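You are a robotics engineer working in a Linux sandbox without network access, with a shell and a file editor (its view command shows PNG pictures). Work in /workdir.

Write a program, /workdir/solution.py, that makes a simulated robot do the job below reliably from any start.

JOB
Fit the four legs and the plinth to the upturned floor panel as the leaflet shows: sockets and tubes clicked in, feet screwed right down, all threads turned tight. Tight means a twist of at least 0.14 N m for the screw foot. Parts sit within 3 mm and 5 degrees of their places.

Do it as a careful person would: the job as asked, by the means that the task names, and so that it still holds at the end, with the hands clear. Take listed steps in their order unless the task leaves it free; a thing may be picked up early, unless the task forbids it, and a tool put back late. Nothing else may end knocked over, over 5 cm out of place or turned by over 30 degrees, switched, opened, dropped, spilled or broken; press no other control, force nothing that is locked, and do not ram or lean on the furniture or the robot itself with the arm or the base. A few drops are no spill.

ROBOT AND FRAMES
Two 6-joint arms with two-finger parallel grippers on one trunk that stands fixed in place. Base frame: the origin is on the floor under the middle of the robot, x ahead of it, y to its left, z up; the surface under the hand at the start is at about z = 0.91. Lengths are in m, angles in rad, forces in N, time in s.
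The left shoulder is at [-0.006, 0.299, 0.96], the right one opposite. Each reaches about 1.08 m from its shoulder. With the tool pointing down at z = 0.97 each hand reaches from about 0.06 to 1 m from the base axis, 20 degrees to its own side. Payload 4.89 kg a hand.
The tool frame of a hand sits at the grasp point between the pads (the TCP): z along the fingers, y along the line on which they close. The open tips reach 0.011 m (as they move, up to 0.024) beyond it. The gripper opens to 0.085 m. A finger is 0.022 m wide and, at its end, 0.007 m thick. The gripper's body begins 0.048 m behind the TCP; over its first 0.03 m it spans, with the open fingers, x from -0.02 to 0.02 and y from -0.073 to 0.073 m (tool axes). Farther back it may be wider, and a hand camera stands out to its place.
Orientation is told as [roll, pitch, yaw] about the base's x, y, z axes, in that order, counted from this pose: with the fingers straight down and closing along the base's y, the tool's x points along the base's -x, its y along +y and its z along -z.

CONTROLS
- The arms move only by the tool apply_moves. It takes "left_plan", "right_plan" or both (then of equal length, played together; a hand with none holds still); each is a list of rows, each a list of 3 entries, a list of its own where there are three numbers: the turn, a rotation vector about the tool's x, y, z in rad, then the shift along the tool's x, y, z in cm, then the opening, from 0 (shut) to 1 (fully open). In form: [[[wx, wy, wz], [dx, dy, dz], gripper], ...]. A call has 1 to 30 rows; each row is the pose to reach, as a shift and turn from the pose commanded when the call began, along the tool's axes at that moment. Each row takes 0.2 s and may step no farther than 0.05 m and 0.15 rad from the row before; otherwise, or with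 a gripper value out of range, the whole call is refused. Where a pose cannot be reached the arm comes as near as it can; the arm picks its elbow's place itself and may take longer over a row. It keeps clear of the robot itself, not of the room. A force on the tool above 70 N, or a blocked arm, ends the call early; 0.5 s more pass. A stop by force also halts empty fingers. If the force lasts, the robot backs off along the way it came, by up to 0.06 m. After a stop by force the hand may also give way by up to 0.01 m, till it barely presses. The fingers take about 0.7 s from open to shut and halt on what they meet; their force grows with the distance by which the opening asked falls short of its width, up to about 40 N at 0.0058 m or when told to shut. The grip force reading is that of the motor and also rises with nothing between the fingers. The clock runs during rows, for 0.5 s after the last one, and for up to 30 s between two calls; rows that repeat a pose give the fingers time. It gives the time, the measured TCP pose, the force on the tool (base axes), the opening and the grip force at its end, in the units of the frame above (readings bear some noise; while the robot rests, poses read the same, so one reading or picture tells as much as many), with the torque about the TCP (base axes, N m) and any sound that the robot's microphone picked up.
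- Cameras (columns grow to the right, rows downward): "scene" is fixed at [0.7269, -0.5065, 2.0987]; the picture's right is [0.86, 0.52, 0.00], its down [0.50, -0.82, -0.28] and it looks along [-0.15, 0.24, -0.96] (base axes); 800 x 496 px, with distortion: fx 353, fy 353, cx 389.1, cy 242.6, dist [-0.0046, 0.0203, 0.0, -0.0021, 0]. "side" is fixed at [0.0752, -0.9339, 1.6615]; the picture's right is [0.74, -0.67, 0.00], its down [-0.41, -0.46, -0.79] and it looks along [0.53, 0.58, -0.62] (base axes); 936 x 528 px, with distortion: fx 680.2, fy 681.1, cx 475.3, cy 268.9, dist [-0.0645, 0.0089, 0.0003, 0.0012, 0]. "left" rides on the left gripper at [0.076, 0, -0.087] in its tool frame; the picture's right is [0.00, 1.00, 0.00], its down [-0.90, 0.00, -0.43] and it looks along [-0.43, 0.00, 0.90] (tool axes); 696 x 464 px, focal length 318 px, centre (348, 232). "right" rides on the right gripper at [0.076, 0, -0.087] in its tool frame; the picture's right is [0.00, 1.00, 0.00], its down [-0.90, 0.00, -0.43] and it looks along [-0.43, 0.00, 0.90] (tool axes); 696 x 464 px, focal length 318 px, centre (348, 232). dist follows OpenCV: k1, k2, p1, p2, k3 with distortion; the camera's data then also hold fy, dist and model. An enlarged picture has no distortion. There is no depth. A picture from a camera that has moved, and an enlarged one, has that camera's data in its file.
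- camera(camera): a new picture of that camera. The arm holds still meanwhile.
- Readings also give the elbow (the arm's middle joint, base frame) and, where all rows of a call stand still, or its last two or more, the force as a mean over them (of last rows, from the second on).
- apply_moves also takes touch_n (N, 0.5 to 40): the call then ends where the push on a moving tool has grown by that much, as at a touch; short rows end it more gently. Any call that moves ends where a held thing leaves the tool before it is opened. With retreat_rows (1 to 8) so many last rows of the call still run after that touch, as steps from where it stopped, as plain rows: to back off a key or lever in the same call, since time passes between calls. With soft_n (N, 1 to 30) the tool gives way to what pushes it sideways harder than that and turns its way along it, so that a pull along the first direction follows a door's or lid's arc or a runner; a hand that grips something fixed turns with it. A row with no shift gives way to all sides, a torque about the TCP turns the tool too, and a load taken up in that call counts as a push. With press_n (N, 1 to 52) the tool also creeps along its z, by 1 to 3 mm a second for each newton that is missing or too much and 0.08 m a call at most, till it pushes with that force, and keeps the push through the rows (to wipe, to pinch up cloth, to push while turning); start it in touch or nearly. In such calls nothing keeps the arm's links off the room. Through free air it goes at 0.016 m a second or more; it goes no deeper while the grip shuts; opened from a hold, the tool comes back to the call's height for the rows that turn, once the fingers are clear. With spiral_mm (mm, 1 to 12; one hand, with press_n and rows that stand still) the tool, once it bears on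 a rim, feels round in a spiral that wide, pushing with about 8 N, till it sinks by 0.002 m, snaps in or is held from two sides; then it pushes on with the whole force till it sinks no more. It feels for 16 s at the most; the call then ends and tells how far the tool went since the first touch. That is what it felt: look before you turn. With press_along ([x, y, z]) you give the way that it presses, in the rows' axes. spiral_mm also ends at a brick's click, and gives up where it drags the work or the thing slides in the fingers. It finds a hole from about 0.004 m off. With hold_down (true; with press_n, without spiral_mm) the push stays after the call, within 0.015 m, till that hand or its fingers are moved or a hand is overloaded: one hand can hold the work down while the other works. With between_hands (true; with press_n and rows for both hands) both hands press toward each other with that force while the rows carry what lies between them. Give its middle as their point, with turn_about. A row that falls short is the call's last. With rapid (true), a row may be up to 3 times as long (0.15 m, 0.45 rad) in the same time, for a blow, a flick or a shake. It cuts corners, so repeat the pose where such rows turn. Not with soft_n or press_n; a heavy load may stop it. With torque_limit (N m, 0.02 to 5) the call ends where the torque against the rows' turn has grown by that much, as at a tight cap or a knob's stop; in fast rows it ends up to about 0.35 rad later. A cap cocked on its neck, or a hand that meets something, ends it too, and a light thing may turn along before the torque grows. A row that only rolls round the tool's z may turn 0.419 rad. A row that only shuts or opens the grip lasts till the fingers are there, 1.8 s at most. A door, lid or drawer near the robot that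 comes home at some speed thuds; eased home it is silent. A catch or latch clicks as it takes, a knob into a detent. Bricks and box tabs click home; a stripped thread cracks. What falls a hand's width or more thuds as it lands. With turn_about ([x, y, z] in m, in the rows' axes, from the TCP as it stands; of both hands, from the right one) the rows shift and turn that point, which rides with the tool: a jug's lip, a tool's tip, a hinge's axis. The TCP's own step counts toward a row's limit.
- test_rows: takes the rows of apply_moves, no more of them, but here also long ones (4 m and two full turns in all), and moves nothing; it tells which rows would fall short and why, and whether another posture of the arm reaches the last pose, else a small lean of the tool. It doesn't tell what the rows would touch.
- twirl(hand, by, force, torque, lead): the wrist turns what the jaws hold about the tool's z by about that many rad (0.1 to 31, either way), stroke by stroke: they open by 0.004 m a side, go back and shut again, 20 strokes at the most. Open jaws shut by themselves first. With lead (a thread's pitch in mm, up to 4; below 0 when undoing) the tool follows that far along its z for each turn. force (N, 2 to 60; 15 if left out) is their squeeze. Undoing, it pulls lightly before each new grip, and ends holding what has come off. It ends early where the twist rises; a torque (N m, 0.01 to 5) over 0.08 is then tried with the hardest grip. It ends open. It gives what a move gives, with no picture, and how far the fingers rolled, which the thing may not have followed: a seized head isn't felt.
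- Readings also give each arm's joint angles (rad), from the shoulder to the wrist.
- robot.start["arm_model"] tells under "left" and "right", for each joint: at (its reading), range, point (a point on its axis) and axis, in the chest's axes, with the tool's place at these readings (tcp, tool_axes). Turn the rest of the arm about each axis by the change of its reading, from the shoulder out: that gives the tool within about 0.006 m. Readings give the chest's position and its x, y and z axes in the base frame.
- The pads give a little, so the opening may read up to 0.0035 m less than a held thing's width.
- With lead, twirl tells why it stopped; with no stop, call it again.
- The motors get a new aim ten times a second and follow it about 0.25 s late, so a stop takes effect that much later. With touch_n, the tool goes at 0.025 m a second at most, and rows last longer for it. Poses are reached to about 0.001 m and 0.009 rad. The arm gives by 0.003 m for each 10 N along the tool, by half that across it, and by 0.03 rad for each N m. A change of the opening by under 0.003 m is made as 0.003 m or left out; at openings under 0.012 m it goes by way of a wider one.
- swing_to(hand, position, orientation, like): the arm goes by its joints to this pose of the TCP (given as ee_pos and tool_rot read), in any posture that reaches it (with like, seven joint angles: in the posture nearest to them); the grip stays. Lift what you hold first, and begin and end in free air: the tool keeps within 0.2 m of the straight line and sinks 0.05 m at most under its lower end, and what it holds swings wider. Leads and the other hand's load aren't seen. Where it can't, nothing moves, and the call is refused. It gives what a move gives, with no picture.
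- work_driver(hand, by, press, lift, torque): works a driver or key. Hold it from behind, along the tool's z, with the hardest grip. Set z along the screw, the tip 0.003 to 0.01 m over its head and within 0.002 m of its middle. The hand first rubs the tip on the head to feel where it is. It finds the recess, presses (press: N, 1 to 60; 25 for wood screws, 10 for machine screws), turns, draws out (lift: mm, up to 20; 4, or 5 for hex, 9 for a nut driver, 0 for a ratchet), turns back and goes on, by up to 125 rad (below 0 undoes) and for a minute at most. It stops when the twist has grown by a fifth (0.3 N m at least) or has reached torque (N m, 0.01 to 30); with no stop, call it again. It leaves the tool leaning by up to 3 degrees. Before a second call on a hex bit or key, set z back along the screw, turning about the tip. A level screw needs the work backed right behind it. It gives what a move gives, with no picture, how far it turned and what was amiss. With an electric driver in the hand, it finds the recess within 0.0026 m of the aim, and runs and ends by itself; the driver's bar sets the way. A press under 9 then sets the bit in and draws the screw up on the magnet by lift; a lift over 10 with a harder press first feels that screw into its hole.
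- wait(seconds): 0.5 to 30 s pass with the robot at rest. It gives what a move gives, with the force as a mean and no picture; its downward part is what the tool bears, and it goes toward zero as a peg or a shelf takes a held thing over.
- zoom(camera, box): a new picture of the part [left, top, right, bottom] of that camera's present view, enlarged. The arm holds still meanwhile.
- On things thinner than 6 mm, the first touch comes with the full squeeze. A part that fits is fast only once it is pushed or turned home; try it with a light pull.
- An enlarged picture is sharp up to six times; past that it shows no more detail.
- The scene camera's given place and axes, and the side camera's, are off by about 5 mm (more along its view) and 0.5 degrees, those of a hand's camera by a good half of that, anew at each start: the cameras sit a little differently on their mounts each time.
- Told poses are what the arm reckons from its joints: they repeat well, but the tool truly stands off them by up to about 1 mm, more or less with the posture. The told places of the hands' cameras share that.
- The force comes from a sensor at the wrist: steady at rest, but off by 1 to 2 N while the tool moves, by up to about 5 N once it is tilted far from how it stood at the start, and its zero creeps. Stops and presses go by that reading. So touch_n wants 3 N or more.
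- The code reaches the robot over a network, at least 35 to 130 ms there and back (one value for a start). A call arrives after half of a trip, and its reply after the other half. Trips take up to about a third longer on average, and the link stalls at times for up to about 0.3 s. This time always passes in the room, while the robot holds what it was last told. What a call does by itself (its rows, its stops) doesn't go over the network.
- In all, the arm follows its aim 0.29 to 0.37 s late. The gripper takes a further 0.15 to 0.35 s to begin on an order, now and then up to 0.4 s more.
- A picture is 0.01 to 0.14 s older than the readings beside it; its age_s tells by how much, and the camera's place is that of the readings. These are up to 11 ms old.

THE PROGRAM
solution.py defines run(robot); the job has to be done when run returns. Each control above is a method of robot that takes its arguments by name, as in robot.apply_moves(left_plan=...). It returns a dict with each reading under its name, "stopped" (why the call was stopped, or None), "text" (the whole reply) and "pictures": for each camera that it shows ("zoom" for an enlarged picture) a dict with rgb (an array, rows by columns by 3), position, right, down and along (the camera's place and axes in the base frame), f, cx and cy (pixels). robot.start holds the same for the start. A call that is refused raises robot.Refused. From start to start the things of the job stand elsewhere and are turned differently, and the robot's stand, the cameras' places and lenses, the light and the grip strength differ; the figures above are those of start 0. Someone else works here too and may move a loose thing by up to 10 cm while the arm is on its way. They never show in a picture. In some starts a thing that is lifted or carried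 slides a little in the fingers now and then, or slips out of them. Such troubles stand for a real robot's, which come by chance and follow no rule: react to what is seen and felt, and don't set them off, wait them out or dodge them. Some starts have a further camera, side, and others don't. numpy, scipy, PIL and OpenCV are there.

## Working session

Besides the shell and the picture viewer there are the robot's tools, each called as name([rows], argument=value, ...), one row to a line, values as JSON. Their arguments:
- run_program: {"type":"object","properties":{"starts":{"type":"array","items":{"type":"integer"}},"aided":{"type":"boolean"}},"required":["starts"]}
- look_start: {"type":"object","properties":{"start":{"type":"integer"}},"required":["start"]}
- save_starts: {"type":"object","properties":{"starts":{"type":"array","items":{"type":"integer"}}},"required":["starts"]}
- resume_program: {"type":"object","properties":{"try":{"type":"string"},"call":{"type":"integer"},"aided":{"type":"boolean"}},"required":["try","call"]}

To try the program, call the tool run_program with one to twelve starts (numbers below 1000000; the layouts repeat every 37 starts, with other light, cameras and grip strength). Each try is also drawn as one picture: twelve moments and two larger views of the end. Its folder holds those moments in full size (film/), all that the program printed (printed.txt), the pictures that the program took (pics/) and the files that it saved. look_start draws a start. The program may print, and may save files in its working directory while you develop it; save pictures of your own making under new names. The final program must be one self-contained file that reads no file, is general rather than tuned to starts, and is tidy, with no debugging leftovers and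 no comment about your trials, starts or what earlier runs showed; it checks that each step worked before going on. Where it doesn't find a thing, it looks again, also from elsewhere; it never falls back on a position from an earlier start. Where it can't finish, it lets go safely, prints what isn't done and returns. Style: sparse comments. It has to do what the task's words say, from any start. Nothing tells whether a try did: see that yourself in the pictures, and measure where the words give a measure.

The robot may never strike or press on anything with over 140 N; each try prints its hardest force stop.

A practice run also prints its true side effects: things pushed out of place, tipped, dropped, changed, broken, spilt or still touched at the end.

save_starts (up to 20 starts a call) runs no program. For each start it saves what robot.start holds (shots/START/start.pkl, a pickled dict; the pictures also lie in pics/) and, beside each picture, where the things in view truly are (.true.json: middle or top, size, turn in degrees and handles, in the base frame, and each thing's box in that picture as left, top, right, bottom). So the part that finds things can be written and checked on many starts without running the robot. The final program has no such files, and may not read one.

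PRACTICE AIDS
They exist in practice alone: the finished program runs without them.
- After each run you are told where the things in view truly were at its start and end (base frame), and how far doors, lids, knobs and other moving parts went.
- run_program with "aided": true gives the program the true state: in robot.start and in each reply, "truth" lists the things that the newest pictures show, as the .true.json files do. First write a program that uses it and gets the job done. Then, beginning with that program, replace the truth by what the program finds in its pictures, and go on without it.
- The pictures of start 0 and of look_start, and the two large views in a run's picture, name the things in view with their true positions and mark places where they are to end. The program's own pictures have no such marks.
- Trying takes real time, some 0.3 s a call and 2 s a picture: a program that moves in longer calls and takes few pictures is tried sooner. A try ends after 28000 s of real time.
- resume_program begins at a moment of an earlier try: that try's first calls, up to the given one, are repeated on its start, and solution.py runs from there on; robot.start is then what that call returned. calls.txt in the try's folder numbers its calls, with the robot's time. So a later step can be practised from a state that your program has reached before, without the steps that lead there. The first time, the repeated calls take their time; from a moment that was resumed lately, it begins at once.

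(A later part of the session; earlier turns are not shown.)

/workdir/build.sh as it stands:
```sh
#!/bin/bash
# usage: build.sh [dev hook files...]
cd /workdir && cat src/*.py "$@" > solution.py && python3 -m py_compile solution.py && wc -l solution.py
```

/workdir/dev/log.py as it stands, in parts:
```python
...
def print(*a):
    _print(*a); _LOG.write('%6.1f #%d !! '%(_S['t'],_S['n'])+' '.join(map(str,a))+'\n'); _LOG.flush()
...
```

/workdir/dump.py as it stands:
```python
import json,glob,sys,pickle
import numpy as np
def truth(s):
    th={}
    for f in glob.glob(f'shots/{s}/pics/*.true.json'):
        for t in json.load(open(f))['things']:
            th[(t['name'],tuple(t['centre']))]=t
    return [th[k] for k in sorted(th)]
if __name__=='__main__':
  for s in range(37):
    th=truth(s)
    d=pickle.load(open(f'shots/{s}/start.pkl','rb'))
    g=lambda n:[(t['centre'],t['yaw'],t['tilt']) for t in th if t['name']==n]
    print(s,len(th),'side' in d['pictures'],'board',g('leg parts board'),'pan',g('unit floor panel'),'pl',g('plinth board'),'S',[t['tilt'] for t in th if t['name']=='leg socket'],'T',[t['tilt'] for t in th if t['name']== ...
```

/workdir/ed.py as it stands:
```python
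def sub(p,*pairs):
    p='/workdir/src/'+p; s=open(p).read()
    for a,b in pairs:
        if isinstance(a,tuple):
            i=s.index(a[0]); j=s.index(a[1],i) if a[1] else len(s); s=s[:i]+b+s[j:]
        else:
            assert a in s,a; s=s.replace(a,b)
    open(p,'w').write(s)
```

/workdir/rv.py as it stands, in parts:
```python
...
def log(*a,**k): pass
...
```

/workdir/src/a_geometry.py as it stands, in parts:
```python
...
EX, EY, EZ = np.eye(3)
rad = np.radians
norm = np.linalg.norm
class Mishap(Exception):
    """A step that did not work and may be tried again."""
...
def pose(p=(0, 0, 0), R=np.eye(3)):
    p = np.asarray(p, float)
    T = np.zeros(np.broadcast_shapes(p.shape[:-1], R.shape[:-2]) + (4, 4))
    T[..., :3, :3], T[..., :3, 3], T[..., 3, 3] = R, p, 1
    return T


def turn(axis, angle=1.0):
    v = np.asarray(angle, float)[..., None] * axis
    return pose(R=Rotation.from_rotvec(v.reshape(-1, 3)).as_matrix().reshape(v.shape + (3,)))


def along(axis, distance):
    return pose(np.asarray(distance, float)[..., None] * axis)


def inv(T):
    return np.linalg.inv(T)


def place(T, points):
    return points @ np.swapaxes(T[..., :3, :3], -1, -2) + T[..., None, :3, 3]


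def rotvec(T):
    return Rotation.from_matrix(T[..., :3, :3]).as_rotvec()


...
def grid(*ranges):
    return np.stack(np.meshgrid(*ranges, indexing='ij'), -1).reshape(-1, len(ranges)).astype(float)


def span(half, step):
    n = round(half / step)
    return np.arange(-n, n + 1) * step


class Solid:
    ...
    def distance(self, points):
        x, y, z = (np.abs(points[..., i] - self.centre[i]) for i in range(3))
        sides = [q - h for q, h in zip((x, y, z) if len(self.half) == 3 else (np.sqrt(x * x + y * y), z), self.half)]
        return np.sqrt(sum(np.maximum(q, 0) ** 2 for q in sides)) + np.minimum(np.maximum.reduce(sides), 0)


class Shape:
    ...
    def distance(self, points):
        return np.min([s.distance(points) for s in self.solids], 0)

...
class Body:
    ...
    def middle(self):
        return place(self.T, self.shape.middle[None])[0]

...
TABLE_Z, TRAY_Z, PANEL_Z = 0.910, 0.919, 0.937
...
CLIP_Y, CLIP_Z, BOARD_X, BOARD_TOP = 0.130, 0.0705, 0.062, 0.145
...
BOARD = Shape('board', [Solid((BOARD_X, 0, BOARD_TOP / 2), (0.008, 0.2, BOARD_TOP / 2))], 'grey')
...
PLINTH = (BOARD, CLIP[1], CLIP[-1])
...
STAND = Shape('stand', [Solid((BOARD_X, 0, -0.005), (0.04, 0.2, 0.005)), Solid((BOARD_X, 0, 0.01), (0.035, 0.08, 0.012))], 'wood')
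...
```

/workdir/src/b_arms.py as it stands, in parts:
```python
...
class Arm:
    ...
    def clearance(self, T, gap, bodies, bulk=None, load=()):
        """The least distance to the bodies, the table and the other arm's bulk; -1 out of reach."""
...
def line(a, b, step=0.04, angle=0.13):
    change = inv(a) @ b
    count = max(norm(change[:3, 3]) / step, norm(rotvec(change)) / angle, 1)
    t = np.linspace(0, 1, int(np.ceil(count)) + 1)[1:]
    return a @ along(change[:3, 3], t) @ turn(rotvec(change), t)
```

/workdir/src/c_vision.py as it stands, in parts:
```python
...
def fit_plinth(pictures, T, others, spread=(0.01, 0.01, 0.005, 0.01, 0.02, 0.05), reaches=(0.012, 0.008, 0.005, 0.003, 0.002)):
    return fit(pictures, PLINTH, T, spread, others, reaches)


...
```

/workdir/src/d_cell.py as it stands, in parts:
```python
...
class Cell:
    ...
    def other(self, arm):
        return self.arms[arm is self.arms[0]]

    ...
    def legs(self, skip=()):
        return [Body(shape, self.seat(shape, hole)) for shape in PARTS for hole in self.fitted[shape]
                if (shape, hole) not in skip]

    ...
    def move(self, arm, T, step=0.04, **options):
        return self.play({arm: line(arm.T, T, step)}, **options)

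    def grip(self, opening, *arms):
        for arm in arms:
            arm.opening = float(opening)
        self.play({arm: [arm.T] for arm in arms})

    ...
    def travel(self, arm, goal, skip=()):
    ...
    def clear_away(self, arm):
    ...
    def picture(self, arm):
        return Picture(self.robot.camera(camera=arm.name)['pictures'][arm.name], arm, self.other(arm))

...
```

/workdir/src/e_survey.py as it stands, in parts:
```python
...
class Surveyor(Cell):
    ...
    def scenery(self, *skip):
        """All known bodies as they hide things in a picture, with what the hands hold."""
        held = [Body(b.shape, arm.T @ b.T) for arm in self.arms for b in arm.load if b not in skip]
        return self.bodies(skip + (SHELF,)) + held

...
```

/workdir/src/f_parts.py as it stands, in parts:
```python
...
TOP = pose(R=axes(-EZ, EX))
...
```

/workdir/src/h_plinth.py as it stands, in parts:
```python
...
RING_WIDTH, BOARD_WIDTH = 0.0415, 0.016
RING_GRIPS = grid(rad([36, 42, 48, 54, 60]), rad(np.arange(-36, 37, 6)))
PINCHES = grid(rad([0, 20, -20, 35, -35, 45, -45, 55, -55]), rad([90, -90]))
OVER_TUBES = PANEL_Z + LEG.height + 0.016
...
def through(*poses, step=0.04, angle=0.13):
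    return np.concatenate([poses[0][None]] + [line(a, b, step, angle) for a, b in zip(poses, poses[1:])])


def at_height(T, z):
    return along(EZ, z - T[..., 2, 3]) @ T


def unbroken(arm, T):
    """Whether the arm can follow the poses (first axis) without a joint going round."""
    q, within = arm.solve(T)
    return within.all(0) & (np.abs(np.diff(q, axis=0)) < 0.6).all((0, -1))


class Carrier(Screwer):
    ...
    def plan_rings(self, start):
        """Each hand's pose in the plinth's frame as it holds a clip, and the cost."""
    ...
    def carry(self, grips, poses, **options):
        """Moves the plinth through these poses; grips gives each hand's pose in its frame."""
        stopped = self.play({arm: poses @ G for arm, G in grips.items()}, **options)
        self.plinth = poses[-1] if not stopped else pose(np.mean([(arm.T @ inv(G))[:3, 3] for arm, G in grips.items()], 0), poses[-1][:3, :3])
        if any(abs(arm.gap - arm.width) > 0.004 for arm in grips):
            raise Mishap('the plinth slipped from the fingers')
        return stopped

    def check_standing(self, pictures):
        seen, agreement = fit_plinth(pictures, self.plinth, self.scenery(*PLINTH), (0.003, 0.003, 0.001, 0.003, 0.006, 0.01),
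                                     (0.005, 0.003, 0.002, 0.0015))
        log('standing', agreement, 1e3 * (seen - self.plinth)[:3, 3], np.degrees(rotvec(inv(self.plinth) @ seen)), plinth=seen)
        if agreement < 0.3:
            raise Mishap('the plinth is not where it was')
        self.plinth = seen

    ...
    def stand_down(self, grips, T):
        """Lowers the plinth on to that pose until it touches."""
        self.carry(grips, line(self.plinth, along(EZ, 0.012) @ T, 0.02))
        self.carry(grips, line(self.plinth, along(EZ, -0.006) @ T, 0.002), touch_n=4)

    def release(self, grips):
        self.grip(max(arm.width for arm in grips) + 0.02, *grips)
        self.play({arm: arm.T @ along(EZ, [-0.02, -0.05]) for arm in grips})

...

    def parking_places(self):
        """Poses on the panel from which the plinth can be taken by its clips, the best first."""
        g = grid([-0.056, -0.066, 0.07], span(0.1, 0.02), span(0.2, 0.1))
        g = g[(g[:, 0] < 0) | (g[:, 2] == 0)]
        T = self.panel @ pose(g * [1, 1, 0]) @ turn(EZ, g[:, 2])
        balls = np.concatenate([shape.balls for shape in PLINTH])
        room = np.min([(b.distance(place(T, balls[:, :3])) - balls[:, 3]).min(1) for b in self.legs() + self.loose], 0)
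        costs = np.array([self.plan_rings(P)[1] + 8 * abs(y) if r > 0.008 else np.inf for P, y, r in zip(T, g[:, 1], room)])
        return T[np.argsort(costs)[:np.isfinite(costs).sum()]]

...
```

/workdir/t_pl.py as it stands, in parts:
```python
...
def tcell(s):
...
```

```bash
cd /workdir; cat dev/e11.py; grep -l "" runs/01[0-4]_start28/printed.txt | tail -1 | xargs cat | cut -c1-220; python - <<'E'
import cv2,numpy as np
ims=[]
for s in (3,8,28,30,29,25):
    im=cv2.imread(f'/workdir/shots/{s}/pics/000_scene.png'); ims.append(cv2.resize(im[40:360,220:700],(720,480),interpolation=cv2.INTER_CUBIC))
cv2.imwrite('/workdir/pics/m.png',np.vstack([np.hstack(ims[:2]),np.hstack(ims[2:4]),np.hstack(ims[4:])]))
E
```

```text
def run(robot):
    b=Bot(robot)
    pl=things(robot.start,'plinth board')[0]; pa=things(robot.start,'unit floor panel')[0]
    def tr():
        r=robot.camera(camera='scene')
        print('   truth',[(t['name'],t['centre'],t['yaw'],t['tilt']) for t in r['truth'] if 'plinth' in t['name']])
    y=np.radians(pl['yaw']); L=np.array([np.cos(y),np.sin(y),0]); N=np.cross(EZ,L); T=0.016
    c=np.array(pl['centre'])+(0.0415-T/2)*N; c[2]=pl['foot_top_z'][1]; back=0.074
    if N[0]<0: N=-N; L=-L; back=0.036
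    if c[2]<1.06: back=0.008
    piv=c-back*N; piv[2]=0.91
    h='left' if c[1]>0 else 'right'; o='left' if h=='right' else 'right'; so=1 if o=='left' else -1; Ls=L*np.sign(L[1])*so
    ax=np.cross(N,EZ); m=np.radians(40)
    def pose(th,lam,e):
        z=np.cos(m)*(np.sin(lam)*N-np.cos(lam)*EZ)+np.sin(m)*Ls; R=frame(z,np.cos(lam)*N+np.sin(lam)*EZ)
        if R[:,0]@Ls>0: R=R@np.diag([-1,-1,1.])
        if R[:,0]@EZ<0: R=R@np.diag([-1,-1,1.])
        n,h0,g,_=pinch_geom(R,N,T,e); Q=rv(ax*th)
        return piv+Q@(c+n*N+h0*EZ-piv),Q@R,g
    for lam in np.radians(np.arange(0,75,2)):
        if ik(h,*pose(0,lam,0.009)[:2])[1]<0.811: break
    for th in np.radians(np.arange(0,40,1)):
        p,R,g=pose(th,0,0.026)
        if ik(h,p,R)[1]<0.811 and ik(h,p+rv(ax*th)@EZ*0.04,R)[1]<0.813: break
    print(h,'lam',np.degrees(lam),'th',np.degrees(th))
    b.move(o,[0.45,so*0.5,1.25],rot_of([0,0,0]),g=1)
    p,R,g=pose(0,lam,0.009); z=R[:,2]; yy=R[:,1]*np.sign(R[:,1]@N); print(g,ik(h,p,R))
    b.move(h,p-0.1*z+0.03*EZ,R,g=(g+0.02)/0.085); b.cmd[h]=b.pose(h); b.move(h,p-0.04*z,R); b.cmd[h]=b.pose(h); b.move(h,p,R,touch_n=5); b.show('at',h)
    P=[];Rs=[];G=g+0.02
    for t in np.arange(0,21)/20:
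        for l in lam*np.arange(0,1.01,0.05):
            p,R,g=pose(th*t,l,0.009+0.017*t*t)
            if ik(h,p,R)[1]<0.811: break
        if P: l=max(l,l0-0.1)
        l=max(l,lam*(1-t)); l0=l; p,R,g=pose(th*t,l,0.009+0.017*t*t)
        yy=R[:,1]*np.sign(R[:,1]@N); P.append(p-yy*(G-g)/2); Rs.append(R)
    b.play(h,P[:11],Rs[:11]); b.show('half',h); tr()
    b.play(h,P[11:],Rs[11:]); b.show('tipped',h); tr(); robot.camera(camera='side')
    for gg in (G-0.01,0.03,0.022):
        if gg<=G: b.move(h,p-yy*(gg-T)/2,R,g=gg/0.085)
    b.move(h,p,R,g=0); b.show('shut',h); tr()
    up=rv(ax*th)@EZ
    b.move(h,p+0.025*up,step=0.004); b.show('up',h); tr()
    b.move(h,p+0.05*up,step=0.004); b.show('up',h); tr()
    b.move(h,p+0.08*up-0.05*N,step=0.01); b.show('up',h); tr()
    b.move(h,[pa['centre'][0]+0.05,p[1],1.16],rv(-ax*th)@R,step=0.02); b.show('over',h); tr()
    robot.wait(seconds=20); tr(); robot.camera(camera='side'); robot.camera(camera=h)
right lam 24.000000000000004 th 14.0
0.02195976082660912 (array([0.01162932, 1.12703717, 0.30464151, 1.90999753, 0.90801799,
       1.66521606]), np.float64(0.8075559755237278))
at t 10.6 [1.0052, -0.1267, 1.0735] [0.525, 0.628, -1.314] F [-0.8, -0.5, 1.8] T [-0.13, 0.0, 0.05] gap 0.0424 0.0 []
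half t 14.3 [0.9789, -0.1248, 1.0722] [0.431, 0.657, -1.368] F [-0.1, -0.2, 1.9] T [-0.16, 0.07, 0.07] gap 0.0424 0.1 []
   truth [('plinth board', [1.023, -0.127, 1.001], 86.0, 18), ('plinth stand', [1.035, -0.125, 0.929], -89.0, 0)]
tipped t 17.2 [0.9628, -0.1238, 1.0642] [0.325, 0.673, -1.433] F [-0.9, -0.1, 1.5] T [-0.1, 0.03, 0.11] gap 0.0428 0.2 []
   truth [('plinth board', [1.013, -0.126, 1.002], 86.0, 25), ('plinth stand', [1.035, -0.125, 0.929], -89.0, 0)]
shut t 23.1 [0.9749, -0.1239, 1.0674] [0.324, 0.673, -1.431] F [-1.4, 0.9, 2.2] T [-0.15, -0.05, 0.12] gap 0.016 41.3 []
   truth [('plinth board', [1.027, -0.127, 1.0], 86.0, 15), ('plinth stand', [1.035, -0.125, 0.929], -89.0, 0)]
up t 25.5 [0.9689, -0.1239, 1.0907] [0.318, 0.674, -1.437] F [-0.5, -0.3, -4.9] T [-0.08, 0.12, 0.03] gap 0.016 40.9 []
   truth [('plinth board', [1.021, -0.127, 1.023], 86.0, 15), ('plinth stand', [1.035, -0.125, 0.929], -89.0, 0)]
up t 27.8 [0.9635, -0.1241, 1.115] [0.318, 0.675, -1.436] F [-0.3, -0.3, -4.9] T [-0.08, 0.1, 0.03] gap 0.016 40.7 []
   truth [('plinth board', [1.015, -0.127, 1.047], 86.0, 15), ('plinth stand', [1.035, -0.125, 0.929], -89.0, 0)]
up t 30.0 [0.9053, -0.12, 1.1438] [0.32, 0.674, -1.434] F [-0.1, -0.7, -4.7] T [-0.06, 0.13, 0.06] gap 0.016 40.3 []
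   truth [('plinth board', [0.957, -0.123, 1.076], 86.0, 15), ('plinth stand', [1.035, -0.125, 0.929], -89.0, 0)]
over t 31.7 [0.8383, -0.1251, 1.1591] [0.016, 0.702, -1.623] F [-0.4, -0.3, -4.4] T [-0.13, -0.06, 0.01] gap 0.016 41.1 []
   truth [('plinth board', [0.873, -0.127, 1.081], 86.0, 1), ('plinth stand', [1.035, -0.125, 0.929], -89.0, 0)]
   truth [('plinth board', [0.873, -0.127, 1.08], 86.0, 1), ('plinth stand', [1.035, -0.125, 0.929], -89.0, 0)]
```

View /workdir/pics/m.png

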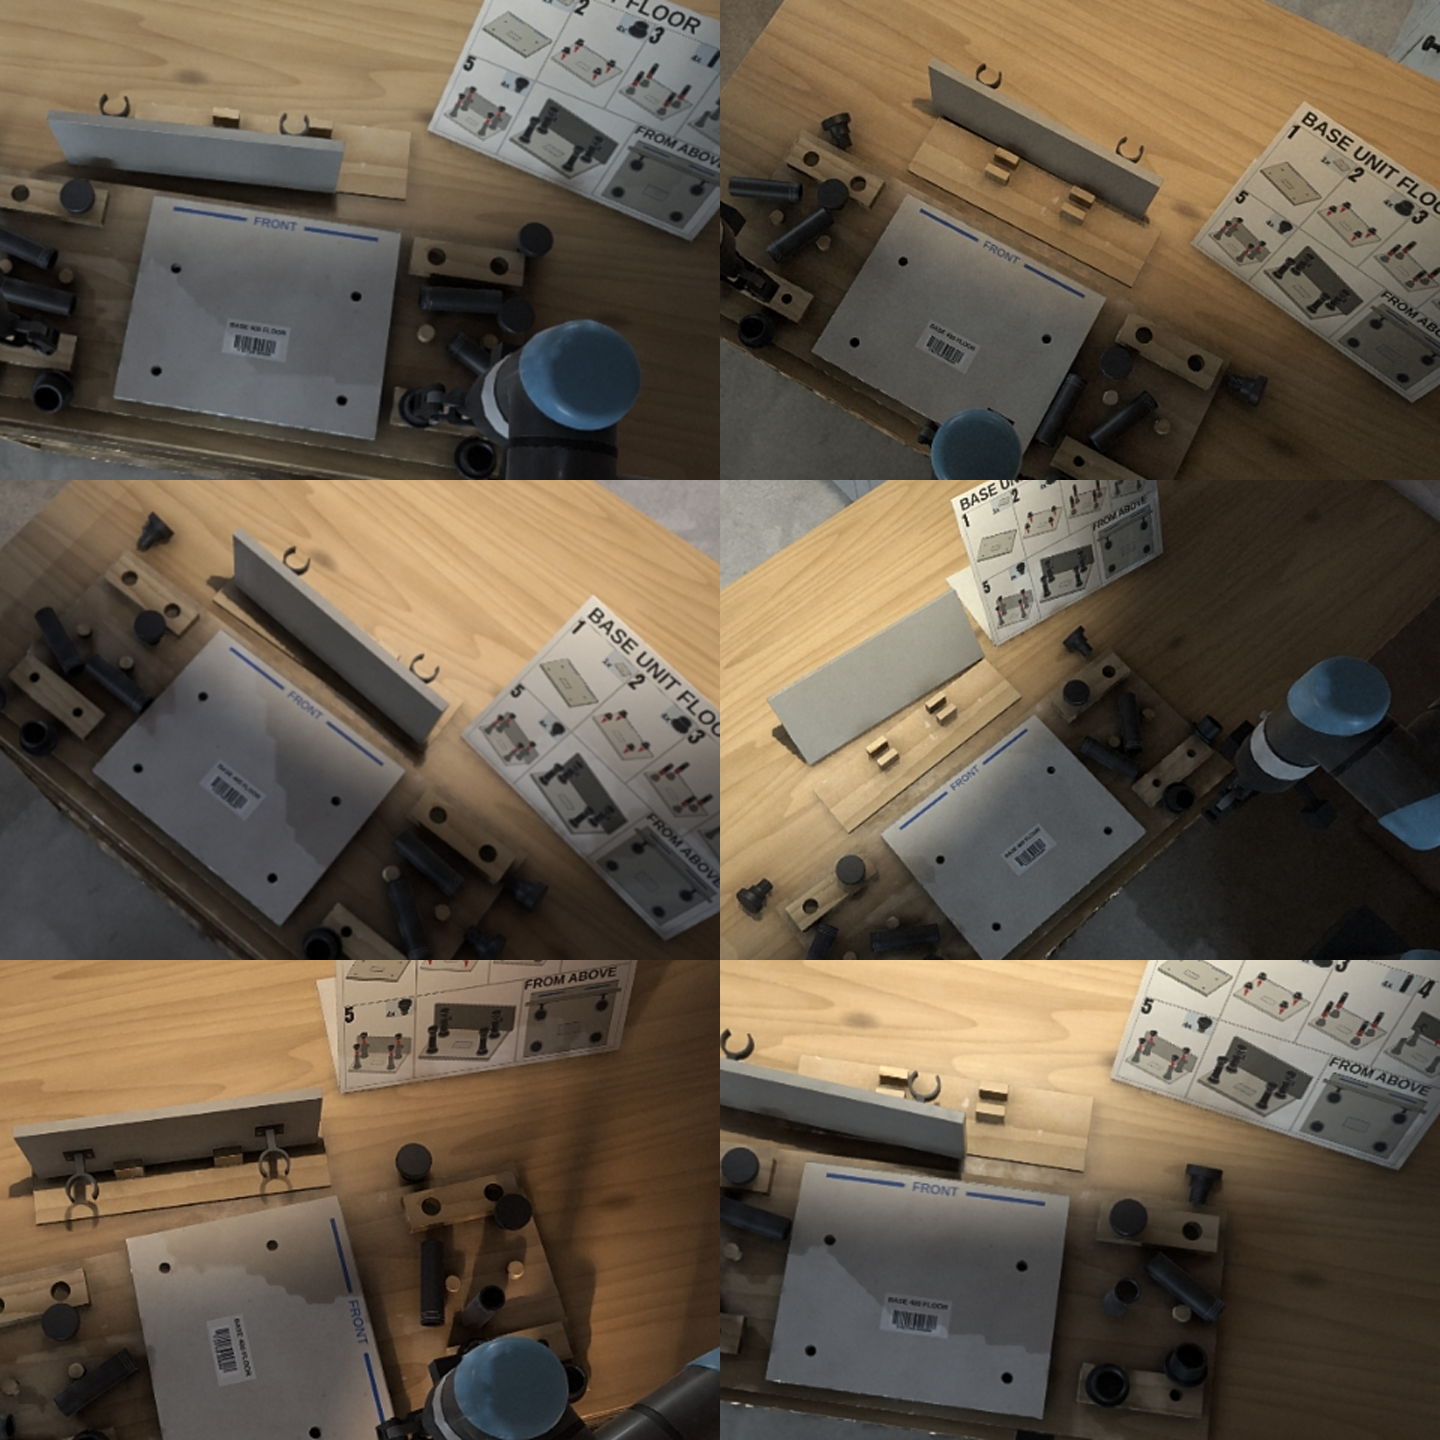

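```bash
cd /workdir; python - <<'E'
from ed import sub
sub('h_plinth.py',
 ("PINCHES = grid(rad([0, 20, -20, 35, -35, 45, -45, 55, -55]), rad([90, -90]))","PINCHES = grid(rad([0, 14, 21, 28]), rad([0, 20, -20, 35, -35, 45, -45, 54, -54]), rad([90, -90]))"),
 (("    def parking_places(",None),
 '''    def parking_places(self, g):
        """Those of the rows of x, y and yaw at which the plinth can stand on the panel."""
        T = self.panel @ pose(g * [1, 1, 0]) @ turn(EZ, g[:, 2])
        balls = np.concatenate([shape.balls for shape in PLINTH])
        return T[np.min([(b.distance(place(T, balls[:, :3])) - balls[:, 3]).min(1) for b in self.legs() + self.loose], 0) > 0.008]

    def ways_to(self, park, lifted, start):
        landing, height = along(EZ, 0.015) @ park, OVER_TUBES + 0.01
        yaw = rotvec(inv(start) @ park)[2]
        if abs(yaw) < 0.6:
            yield lifted, at_height(line(lifted, park, 0.001)[::-1][:60][-1], PANEL_Z + 0.035), along(EZ, 0.03) @ park, landing
        for x, y, share, angle in grid([0, -0.1], [0, 0.1, -0.1], [0, 0.35, 0.7], [yaw, yaw - 2 * np.pi * np.sign(yaw)]):
            spot = at_height(pose(self.panel[:3, 3] + [x, y, 0], start[:3, :3]), height)
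            turning = spot @ turn(EZ, [0, angle / 2, angle]) @ along(EX, -BOARD_X)
            risen = at_height(pose(share * (turning[0] - start)[:3, 3]) @ start, height)
            if abs(angle) < 4:
                yield lifted, risen, *turning, at_height(park, height), landing

    def plan_pinch(self, start, parks):
        """An arm, its pinch on the board's top edge, its opening, and the plinth's way to one of the parking places.

        A board that is too far off is first tipped towards the robot by the open hand.
        """
        bodies, top, toward = self.bodies(PLINTH + (STAND,)), along(EX, BOARD_X) @ along(EZ, BOARD_TOP), np.sign(start[0, 0])
        hinge = along(EX, BOARD_X - toward * BOARD_WIDTH / 2)
        for (tip, tilt, side), arm in itertools.product(PINCHES, self.arms):
            G = top @ along(EZ, 0.009 * abs(tilt) - 0.016) @ turn(EX, tilt) @ TOP @ turn(EZ, side) @ along(EZ, -0.005)
            tipped = start @ hinge @ turn(EY, -toward * tip) @ inv(hinge)
            hook = pose(((start - tipped) @ top)[:3, 3]) @ tipped
            bulk, opening = self.other(arm).bulk(self.other(arm).rest), BOARD_WIDTH + 0.028 + 0.03 * tip

            def open_room(T, board):
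                return arm.clearance(T @ G @ along(EZ, [-0.04, 0]), opening, bodies + [Body(BOARD, board)], bulk).min() > 0.003

            if not open_room(hook, start):
                continue
            held = [Body(shape, inv(G)) for shape in PLINTH]
            for park in [p for p in parks if open_room(p, p)][:5]:
                for stops in self.ways_to(park, tipped @ along(EZ, 0.045), start):
                    way = through(*stops, step=0.03, angle=0.11)
                    if unbroken(arm, np.r_[[hook, tipped], way] @ G) and arm.clearance(way @ G, BOARD_WIDTH, bodies, bulk, held).min() > 0.006:
                        return arm, G, opening, np.r_[[hook, tipped], way, [park]]
        return None

    def plan_turn(self, start):
        """How to stand the plinth where it can be taken by its clips, or else nearer than it is."""
        parks = self.parking_places(np.r_[grid([-0.056, -0.066], span(0.1, 0.02), span(0.2, 0.1)), grid([0.07], span(0.1, 0.1), [0])])
        costs = np.array([self.plan_rings(T)[1] + 8 * abs((T - self.panel)[1, 3]) for T in parks])
        nearer = self.parking_places(grid([0.016, 0.165], [0, 0.05, -0.05, 0.09, -0.09], [np.pi]))
        return (self.plan_pinch(start, parks[np.argsort(costs)[:np.isfinite(costs).sum()]])
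                or self.plan_pinch(start, nearer[nearer[:, 0, 3] < start[0, 3] - 0.05]))

    def turn_plinth(self):
        """Takes the board by its top edge and stands it on the panel."""
        plan = self.plan_turn(self.plinth)
        if plan is None:
            raise Mishap('the plinth cannot be taken as it stands')
        arm, G, arm.opening, way = plan
        arm.width, planned = BOARD_WIDTH, self.plinth
        log('turn', arm.name, np.degrees(np.arccos(-G[2, 2] * 0.99999)), np.degrees(rotvec(inv(planned) @ way[1])), (inv(self.panel) @ way[-1])[:2, 3], len(way))
        self.clear_away(self.other(arm))
        self.travel(arm, way[0] @ G @ along(EZ, -0.04))
        self.check_standing([self.picture(arm)], (0.002, 0.002, 0.0005, 0.001, 0.001, 0.003))
        hook, tipped, lifted = self.plinth @ inv(planned) @ way[:3]
        if self.move(arm, hook @ G, 0.01, touch_n=4):
            raise Mishap('the board could not be reached')
        self.move(arm, tipped @ G, 0.003)
        self.grip(0, arm)
        log('pinched', 1e3 * arm.gap, arm.force, arm.torque)
        self.carry({arm: G}, line(tipped, lifted, 0.006))
        log('lifted', arm.force, arm.torque)
        self.carry({arm: G}, way[3:-1])
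        log('turned', arm.force, arm.torque)
        self.stand_down({arm: G}, way[-1])
        log('stood', 1e3 * (self.plinth - way[-1])[:3, 3], arm.force, arm.torque)
        self.release([arm])
'''),
 ("    def check_standing(self, pictures):\n        seen, agreement = fit_plinth(pictures, self.plinth, self.scenery(*PLINTH), (0.003, 0.003, 0.001, 0.003, 0.006, 0.01),\n                                     (0.005, 0.003, 0.002, 0.0015))",
  "    def check_standing(self, pictures, spread=(0.003, 0.003, 0.001, 0.003, 0.006, 0.01)):\n        seen, agreement = fit_plinth(pictures, self.plinth, self.scenery(*PLINTH), spread, (0.005, 0.003, 0.002, 0.0015))"),
)
E
./build.sh; cat > t_pl3.py <<'E'
from t_pl import *
import time
for s in (3,6,7,8,10,25,28):
    j,_,_=tcell(s)
    for k in range(4):
        t=time.time()
        if j.plan_rings(j.plinth)[0]: print('   rings ok'); break
        p=j.plan_turn(j.plinth)
        print(s,Body(BOARD,j.plinth).middle.round(2),round(time.time()-t,1),p and (p[0].name,'tilt',round(np.degrees(np.arccos(-p[1][2,2]*.99999))),'tip',round(np.degrees(norm(rotvec(inv(j.plinth)@p[3][1])))),len(p[3]),(inv(j.panel)@p[3][-1])[:2,3].round(3)))
        if not p: break
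        j.plinth=p[3][-1]
E
python t_pl3.py
```

```text
1876 solution.py
3 [0.84 0.1  0.99] 1.2 ('left', 'tilt', 20, 'tip', 0, 48, array([-0.066,  0.1  ]))
   rings ok
6 [0.9  0.02 0.99] 1.5 ('left', 'tilt', 20, 'tip', 14, 50, array([-0.066,  0.1  ]))
   rings ok
7 [0.83 0.09 0.99] 1.0 ('left', 'tilt', 20, 'tip', 0, 53, array([-0.066,  0.1  ]))
   rings ok
8 [0.95 0.03 0.98] 1.5 ('left', 'tilt', 20, 'tip', 21, 52, array([-0.066,  0.1  ]))
   rings ok
10 [0.89 0.01 0.99] 1.8 ('left', 'tilt', 20, 'tip', 14, 49, array([-0.066,  0.1  ]))
   rings ok
25 [0.89 0.16 0.99] 1.6 ('left', 'tilt', 0, 'tip', 14, 49, array([-0.066,  0.1  ]))
   rings ok
28 [ 1.01 -0.13  0.99] 2.1 ('right', 'tilt', 35, 'tip', 28, 11, array([0.165, 0.   ]))
28 [ 0.89 -0.15  1.01] 6.6 ('right', 'tilt', 54, 'tip', 0, 21, array([0.016, 0.05 ]))
28 [ 0.74 -0.1   1.01] 0.9 ('right', 'tilt', 0, 'tip', 0, 51, array([-0.066, -0.1  ]))
   rings ok
```

```bash
cd /workdir; ./build.sh dev/log.py; cat > lg.sh <<'E'
#!/bin/bash
# condensed log: only things of note
for r in "$@"; do echo "== $r"; python3 - "$r" <<'P'
import sys,re,glob
for l in open(glob.glob('/workdir/runs/'+sys.argv[1]+'/log.txt')[0]):
    w=l.split(); l=l.rstrip()
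    if len(w)<4: print(l[:160]); continue
    tag=w[3]
    num=lambda i: float(w[i])
    try:
        if tag in('nip','panel','gripped','plan','stroke','held','listed','top','lifted','turned','tighten'): continue
        if tag=='press' and (w[4]!='50' or 'snap' in l): continue
        if tag=='TEXT' and 'snap' in l: continue
        if tag=='inspect' and num(5)>.65 and 'ERR' in l and max(abs(x) for x in eval(re.search(r'ERR (\[.*?\])',l).group(1)))<3.5: continue
        if tag=='inspect' and num(5)>.65 and 'ERR' not in l: continue
        if tag=='before' and num(4)>.55 and num(5)<3: continue
        if tag=='in' and num(5)>.55 and abs(eval(re.findall(r'\[.*?\]',l)[1])[1])<5: continue
        if tag=='target' and num(4)>.5: continue
        if tag=='lowered' and w[4]=='4': continue
        if tag=='twist' and (num(4)<.15 or .22<num(4)<.5): continue
        if tag in('hangs','standing') and num(4)>.5: continue
        if tag=='slid' and num(4)<3: continue
    except Exception: pass
    print(l[:190])
P
done
E
chmod +x lg.sh
```

```text
1946 solution.py
```

run_program(starts=[3,8,28,0], aided=true)

```text
start 3: the program ran to its end; ended at 777 s after 386 calls; force stops 0; side effects: none; picture: runs/020_start3/film.png
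truly, at the start (base frame, m): unit floor panel middle [0.642, -0.024, 0.928], turned -90.0 degrees; plinth board middle [0.877, 0.099, 0.991], turned 93.0 degrees; leg socket middle [0.483, 0.242, 0.94], turned 92.0 degrees; leg socket middle [0.472, 0.348, 0.938], turned 99.0 degrees; leg socket middle [0.541, -0.26, 0.947], turned -90.0 degrees; leg socket middle [0.486, -0.344, 0.94], turned 26.0 degrees; leg tube middle [0.615, 0.297, 0.935], turned -61.0 degrees; leg tube middle [0.686, 0.338, 0.935], turned -30.0 degrees; leg tube middle [0.705, -0.301, 0.935], turned -58.0 degrees; leg tube middle [0.617, -0.344, 0.935], turned -66.0 degrees; screw foot middle [0.762, 0.26, 0.945], turned -90.0 degrees; screw foot middle [0.82, 0.421, 0.935], turned 91.0 degrees; screw foot middle [0.685, -0.374, 0.944], turned 153.0 degrees; screw foot middle [0.799, -0.39, 0.945], turned -77.0 degrees; leg parts board middle [0.639, 0.0, 0.925], turned -90.0 degrees
truly, at the end (base frame, m): unit floor panel middle [0.642, -0.024, 0.928], turned -90.0 degrees; plinth board middle [0.602, 0.073, 1.009], turned -96.0 degrees; leg socket middle [0.687, 0.106, 0.948], turned 72.0 degrees; leg socket middle [0.537, 0.106, 0.948], turned 85.0 degrees; leg socket middle [0.536, -0.154, 0.948], turned 175.0 degrees; leg socket middle [0.686, -0.154, 0.948], turned 55.0 degrees; leg tube middle [0.537, 0.106, 1.0], turned 45.0 degrees; leg tube middle [0.687, 0.106, 1.0], turned 164.0 degrees; leg tube middle [0.536, -0.154, 1.0], turned 174.0 degrees; leg tube middle [0.686, -0.154, 1.0], turned -60.0 degrees; screw foot middle [0.762, 0.26, 0.945], turned -90.0 degrees; screw foot middle [0.82, 0.421, 0.935], turned 91.0 degrees; screw foot middle [0.686, -0.373, 0.944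], turned 153.0 degrees; screw foot middle [0.8, -0.39, 0.945], turned -76.0 degrees; leg parts board middle [0.639, 0.0, 0.925], turned -90.0 degrees; plinth stand middle [0.898, 0.003, 0.929], turned -88.0 degrees
Trying again: a move was refused: row 1 steps farther than a row can; nothing moved.
Trying again: a move was refused: row 1 steps farther than a row can; nothing moved.
Trying again: a move was refused: row 1 steps farther than a row can; nothing moved.
Trying again: a move was refused: row 1 steps farther than a row can; nothing moved.
Trying again: a move was refused: row 1 steps farther than a row can; nothing moved.
Traceback (most recent call last):
  File "solution.py", line 1944, in run
    try: _run(_Rb(robot))
         ~~~~^^^^^^^^^^^^
  File "solution.py", line 1873, in run
    job.persist(job.advance_plinth, lambda: job.plinth_fitted, 5)
    ~~~~~~~~~~~^^^^^^^^^^^^^^^^^^^^^^^^^^^^^^^^^^^^^^^^^^^^^^^^^^
  File "solution.py", line 1850, in persist
    raise Mishap('too many tries')
<run_path>.Mishap: too many tries

end t=777 calls 381 pics 108 cpu 58

start 8: the program ran to its end; ended at 934 s after 447 calls; force stops 0; side effects: none; picture: runs/020_start8/film.png
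truly, at the start (base frame, m): unit floor panel middle [0.639, 0.0, 0.928], turned -90.0 degrees; plinth board middle [0.987, 0.027, 0.982], turned 89.0 degrees; leg socket middle [0.474, 0.275, 0.94], turned -92.0 degrees; leg socket middle [0.475, 0.381, 0.938], turned 126.0 degrees; leg socket middle [0.483, -0.252, 0.94], turned -21.0 degrees; leg socket middle [0.499, -0.415, 0.932], turned -25.0 degrees; leg tube middle [0.641, 0.298, 0.935], turned 36.0 degrees; leg tube middle [0.682, 0.389, 0.935], turned 100.0 degrees; leg tube middle [0.596, -0.202, 0.935], turned 154.0 degrees; leg tube middle [0.627, -0.292, 0.935], turned 141.0 degrees; screw foot middle [0.721, 0.278, 0.945], turned -90.0 degrees; screw foot middle [0.829, 0.338, 0.929], turned -23.0 degrees; screw foot middle [0.695, -0.24, 0.944], turned 1.0 degrees; screw foot middle [0.769, -0.436, 0.929], turned -10.0 degrees; leg parts board middle [0.639, 0.0, 0.925], turned -90.0 degrees
truly, at the end (base frame, m): unit floor panel middle [0.639, 0.0, 0.928], turned -90.0 degrees; plinth board middle [0.601, 0.104, 1.009], turned -90.0 degrees; leg socket middle [0.684, 0.13, 0.948], turned -127.0 degrees; leg socket middle [0.534, 0.13, 0.948], turned 123.0 degrees; leg socket middle [0.534, -0.13, 0.948], turned 2.0 degrees; leg socket middle [0.684, -0.13, 0.948], turned 37.0 degrees; leg tube middle [0.534, 0.13, 1.0], turned 45.0 degrees; leg tube middle [0.684, 0.13, 1.0], turned 61.0 degrees; leg tube middle [0.534, -0.13, 1.0], turned 153.0 degrees; leg tube middle [0.684, -0.13, 1.0], turned -147.0 degrees; screw foot middle [0.722, 0.278, 0.945], turned -90.0 degrees; screw foot middle [0.829, 0.338, 0.929], turned -23.0 degrees; screw foot middle [0.695, -0.24, 0.944], turned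 1.0 degrees; screw foot middle [0.769, -0.436, 0.929], turned -10.0 degrees; leg parts board middle [0.639, 0.0, 0.925], turned -90.0 degrees; plinth stand middle [0.879, 0.001, 0.929], turned -91.0 degrees
Trying again: a socket is not where it was.
Trying again: the plinth was not found standing.
Trying again: the plinth was not found standing.
Trying again: the plinth was not found standing.
Trying again: the plinth was not found standing.
Trying again: the plinth was not found standing.
Traceback (most recent call last):
  File "solution.py", line 1944, in run
    try: _run(_Rb(robot))
         ~~~~^^^^^^^^^^^^
  File "solution.py", line 1873, in run
    job.persist(job.advance_plinth, lambda: job.plinth_fitted, 5)
    ~~~~~~~~~~~^^^^^^^^^^^^^^^^^^^^^^^^^^^^^^^^^^^^^^^^^^^^^^^^^^
  File "solution.py", line 1850, in persist
    raise Mishap('too many tries')
<run_path>.Mishap: too many tries

end t=934 calls 447 pics 148 cpu 66

start 28: the program ran to its end; ended at 1471 s after 726 calls; force stops 0; side effects: none; picture: runs/020_start28/film.png
truly, at the start (base frame, m): unit floor panel middle [0.789, -0.15, 0.928], turned -90.0 degrees; plinth board middle [1.047, -0.129, 0.991], turned 86.0 degrees; leg socket middle [0.623, 0.128, 0.94], turned -160.0 degrees; leg socket middle [0.624, 0.235, 0.938], turned 113.0 degrees; leg socket middle [0.651, -0.396, 0.941], turned -102.0 degrees; leg socket middle [0.694, -0.576, 0.932], turned -19.0 degrees; leg tube middle [0.767, 0.094, 0.935], turned 123.0 degrees; leg tube middle [0.761, 0.213, 0.935], turned -113.0 degrees; leg tube middle [0.847, -0.441, 0.935], turned 121.0 degrees; leg tube middle [0.762, -0.47, 0.935], turned 107.0 degrees; screw foot middle [0.863, 0.11, 0.944], turned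 -20.0 degrees; screw foot middle [1.001, 0.23, 0.929], turned 78.0 degrees; screw foot middle [0.905, -0.574, 0.929], turned 176.0 degrees; screw foot middle [0.804, -0.569, 0.933], turned -25.0 degrees
truly, at the end (base frame, m): unit floor panel middle [0.789, -0.15, 0.928], turned -90.0 degrees; plinth board middle [0.862, -0.15, 1.009], turned -90.0 degrees; leg socket middle [0.684, -0.02, 0.948], turned -44.0 degrees; leg socket middle [0.834, -0.02, 0.948], turned -33.0 degrees; leg socket middle [0.684, -0.28, 0.948], turned -99.0 degrees; leg socket middle [0.834, -0.28, 0.948], turned 84.0 degrees; leg tube middle [0.684, -0.02, 1.0], turned 150.0 degrees; leg tube middle [0.834, -0.02, 1.0], turned 161.0 degrees; leg tube middle [0.684, -0.28, 1.0], turned -59.0 degrees; leg tube middle [0.834, -0.28, 1.0], turned 113.0 degrees; screw foot middle [0.863, 0.11, 0.944], turned -21.0 degrees; screw foot middle [1.001, 0.23, 0.929], turned 78.0 degrees; screw foot middle [0.905, -0.574, 0.929], turned 176.0 degrees; screw foot middle [0.834, -0.28, 1.062], turned -84.0 degrees; leg parts board middle [0.789, -0.15, 0.925], turned -90.0 degrees; plinth stand middle [1.035, -0.125, 0.929], turned -89.0 degrees
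Trying again: a socket slipped from the fingers.
Trying again: the board could not be reached.
Trying again: the plinth slipped from the fingers.
Trying again: a foot cannot be gripped as it lies.
Trying again: there is no room for both hands at a leg.
Trying again: there is no room for both hands at a leg.
Trying again: there is no room for both hands at a leg.
Trying again: there is no room for both hands at a leg.
Trying again: there is no room for both hands at a leg.
Trying again: there is no room for both hands at a leg.
Trying again: there is no room for both hands at a leg.
Trying again: there is no room for both hands at a leg.
Trying again: there is no room for both hands at a leg.
Traceback (most recent call last):
  File "solution.py", line 1944, in run
    try: _run(_Rb(robot))
         ~~~~^^^^^^^^^^^^
  File "solution.py", line 1874, in run
    job.fit_all(FOOT)
    ~~~~~~~~~~~^^^^^^
  File "solution.py", line 1865, in fit_all
    self.persist(lambda: self.advance(shape), lambda: all((shape, h) in self.secured for h in range(len(HOLES))), 10)
    ~~~~~~~~~~~~^^^^^^^^^^^^^^^^^^^^^^^^^^^^^^^^^^^^^^^^^^^^^^^^^^^^^^^^^^^^^^^^^^^^^^^^^^^^^^^^^^^^^^^^^^^^^^^^^^^^^
  File "solution.py", line 1850, in persist
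    raise Mishap('too many tries')
<run_path>.Mishap: too many tries

end t=1471 calls 726 pics 168 cpu 91

start 0: the program ran to its end; ended at 1046 s after 536 calls; force stops 0; side effects: none; picture: runs/020_start0/film.png
truly, at the start (base frame, m): unit floor panel middle [0.574, -0.046, 0.928], turned -90.0 degrees; plinth board middle [0.852, -0.024, 0.991], turned -83.0 degrees; leg socket middle [0.483, 0.204, 0.947], turned -89.0 degrees; leg socket middle [0.422, 0.283, 0.94], turned -174.0 degrees; leg socket middle [0.42, -0.301, 0.938], turned -134.0 degrees; leg socket middle [0.442, -0.398, 0.941], turned -26.0 degrees; leg tube middle [0.569, 0.225, 0.935], turned 151.0 degrees; leg tube middle [0.639, 0.259, 0.935], turned 155.0 degrees; leg tube middle [0.572, -0.301, 0.935], turned -167.0 degrees; leg tube middle [0.555, -0.418, 0.935], turned -170.0 degrees; screw foot middle [0.513, 0.356, 0.935], turned -39.0 degrees; screw foot middle [0.743, 0.335, 0.944], turned 172.0 degrees; screw foot middle [0.656, -0.305, 0.944], turned 72.0 degrees; screw foot middle [0.66, -0.431, 0.944], turned 165.0 degrees; leg parts board middle [0.583, -0.055, 0.925], turned -89.0 degrees
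truly, at the end (base frame, m): unit floor panel middle [0.569, -0.05, 0.928], turned -91.0 degrees; plinth board middle [0.755, -0.069, 0.973], turned -91.0 degrees; leg socket middle [0.617, 0.079, 0.948], turned 43.0 degrees; leg socket middle [0.467, 0.083, 0.948], turned 154.0 degrees; leg socket middle [0.461, -0.177, 0.948], turned -132.0 degrees; leg socket middle [0.611, -0.181, 0.948], turned -15.0 degrees; leg tube middle [0.467, 0.083, 1.0], turned -180.0 degrees; leg tube middle [0.617, 0.079, 1.0], turned 28.0 degrees; leg tube middle [0.461, -0.177, 1.0], turned 166.0 degrees; leg tube middle [0.611, -0.181, 1.0], turned -166.0 degrees; screw foot middle [0.513, 0.356, 0.935], turned -39.0 degrees; screw foot middle [0.743, 0.335, 0.944], turned 172.0 degrees; screw foot middle [0.656, -0.305, 0.944], turned 72.0 degrees; screw foot middle [0.66, -0.431, 0.944], turned 165.0 degrees; leg parts board middle [0.583, -0.055, 0.925], turned -89.0 degrees
Trying again: a tube is not where it was.
Trying again: a tube is not where it was.
Trying again: a tube is not where it was.
Trying again: a tube is not where it was.
Trying again: a move was refused: row 1 steps farther than a row can; nothing moved.
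Trying again: the plinth was not found standing.
Trying again: the plinth was not found standing.
Trying again: the plinth was not found standing.
Trying again: the plinth was not found standing.
Traceback (most recent call last):
  File "solution.py", line 1944, in run
    try: _run(_Rb(robot))
         ~~~~^^^^^^^^^^^^
  File "solution.py", line 1873, in run
    job.persist(job.advance_plinth, lambda: job.plinth_fitted, 5)
    ~~~~~~~~~~~^^^^^^^^^^^^^^^^^^^^^^^^^^^^^^^^^^^^^^^^^^^^^^^^^^
  File "solution.py", line 1850, in persist
    raise Mishap('too many tries')
<run_path>.Mishap: too many tries

end t=1046 calls 535 pics 180 cpu 102
```

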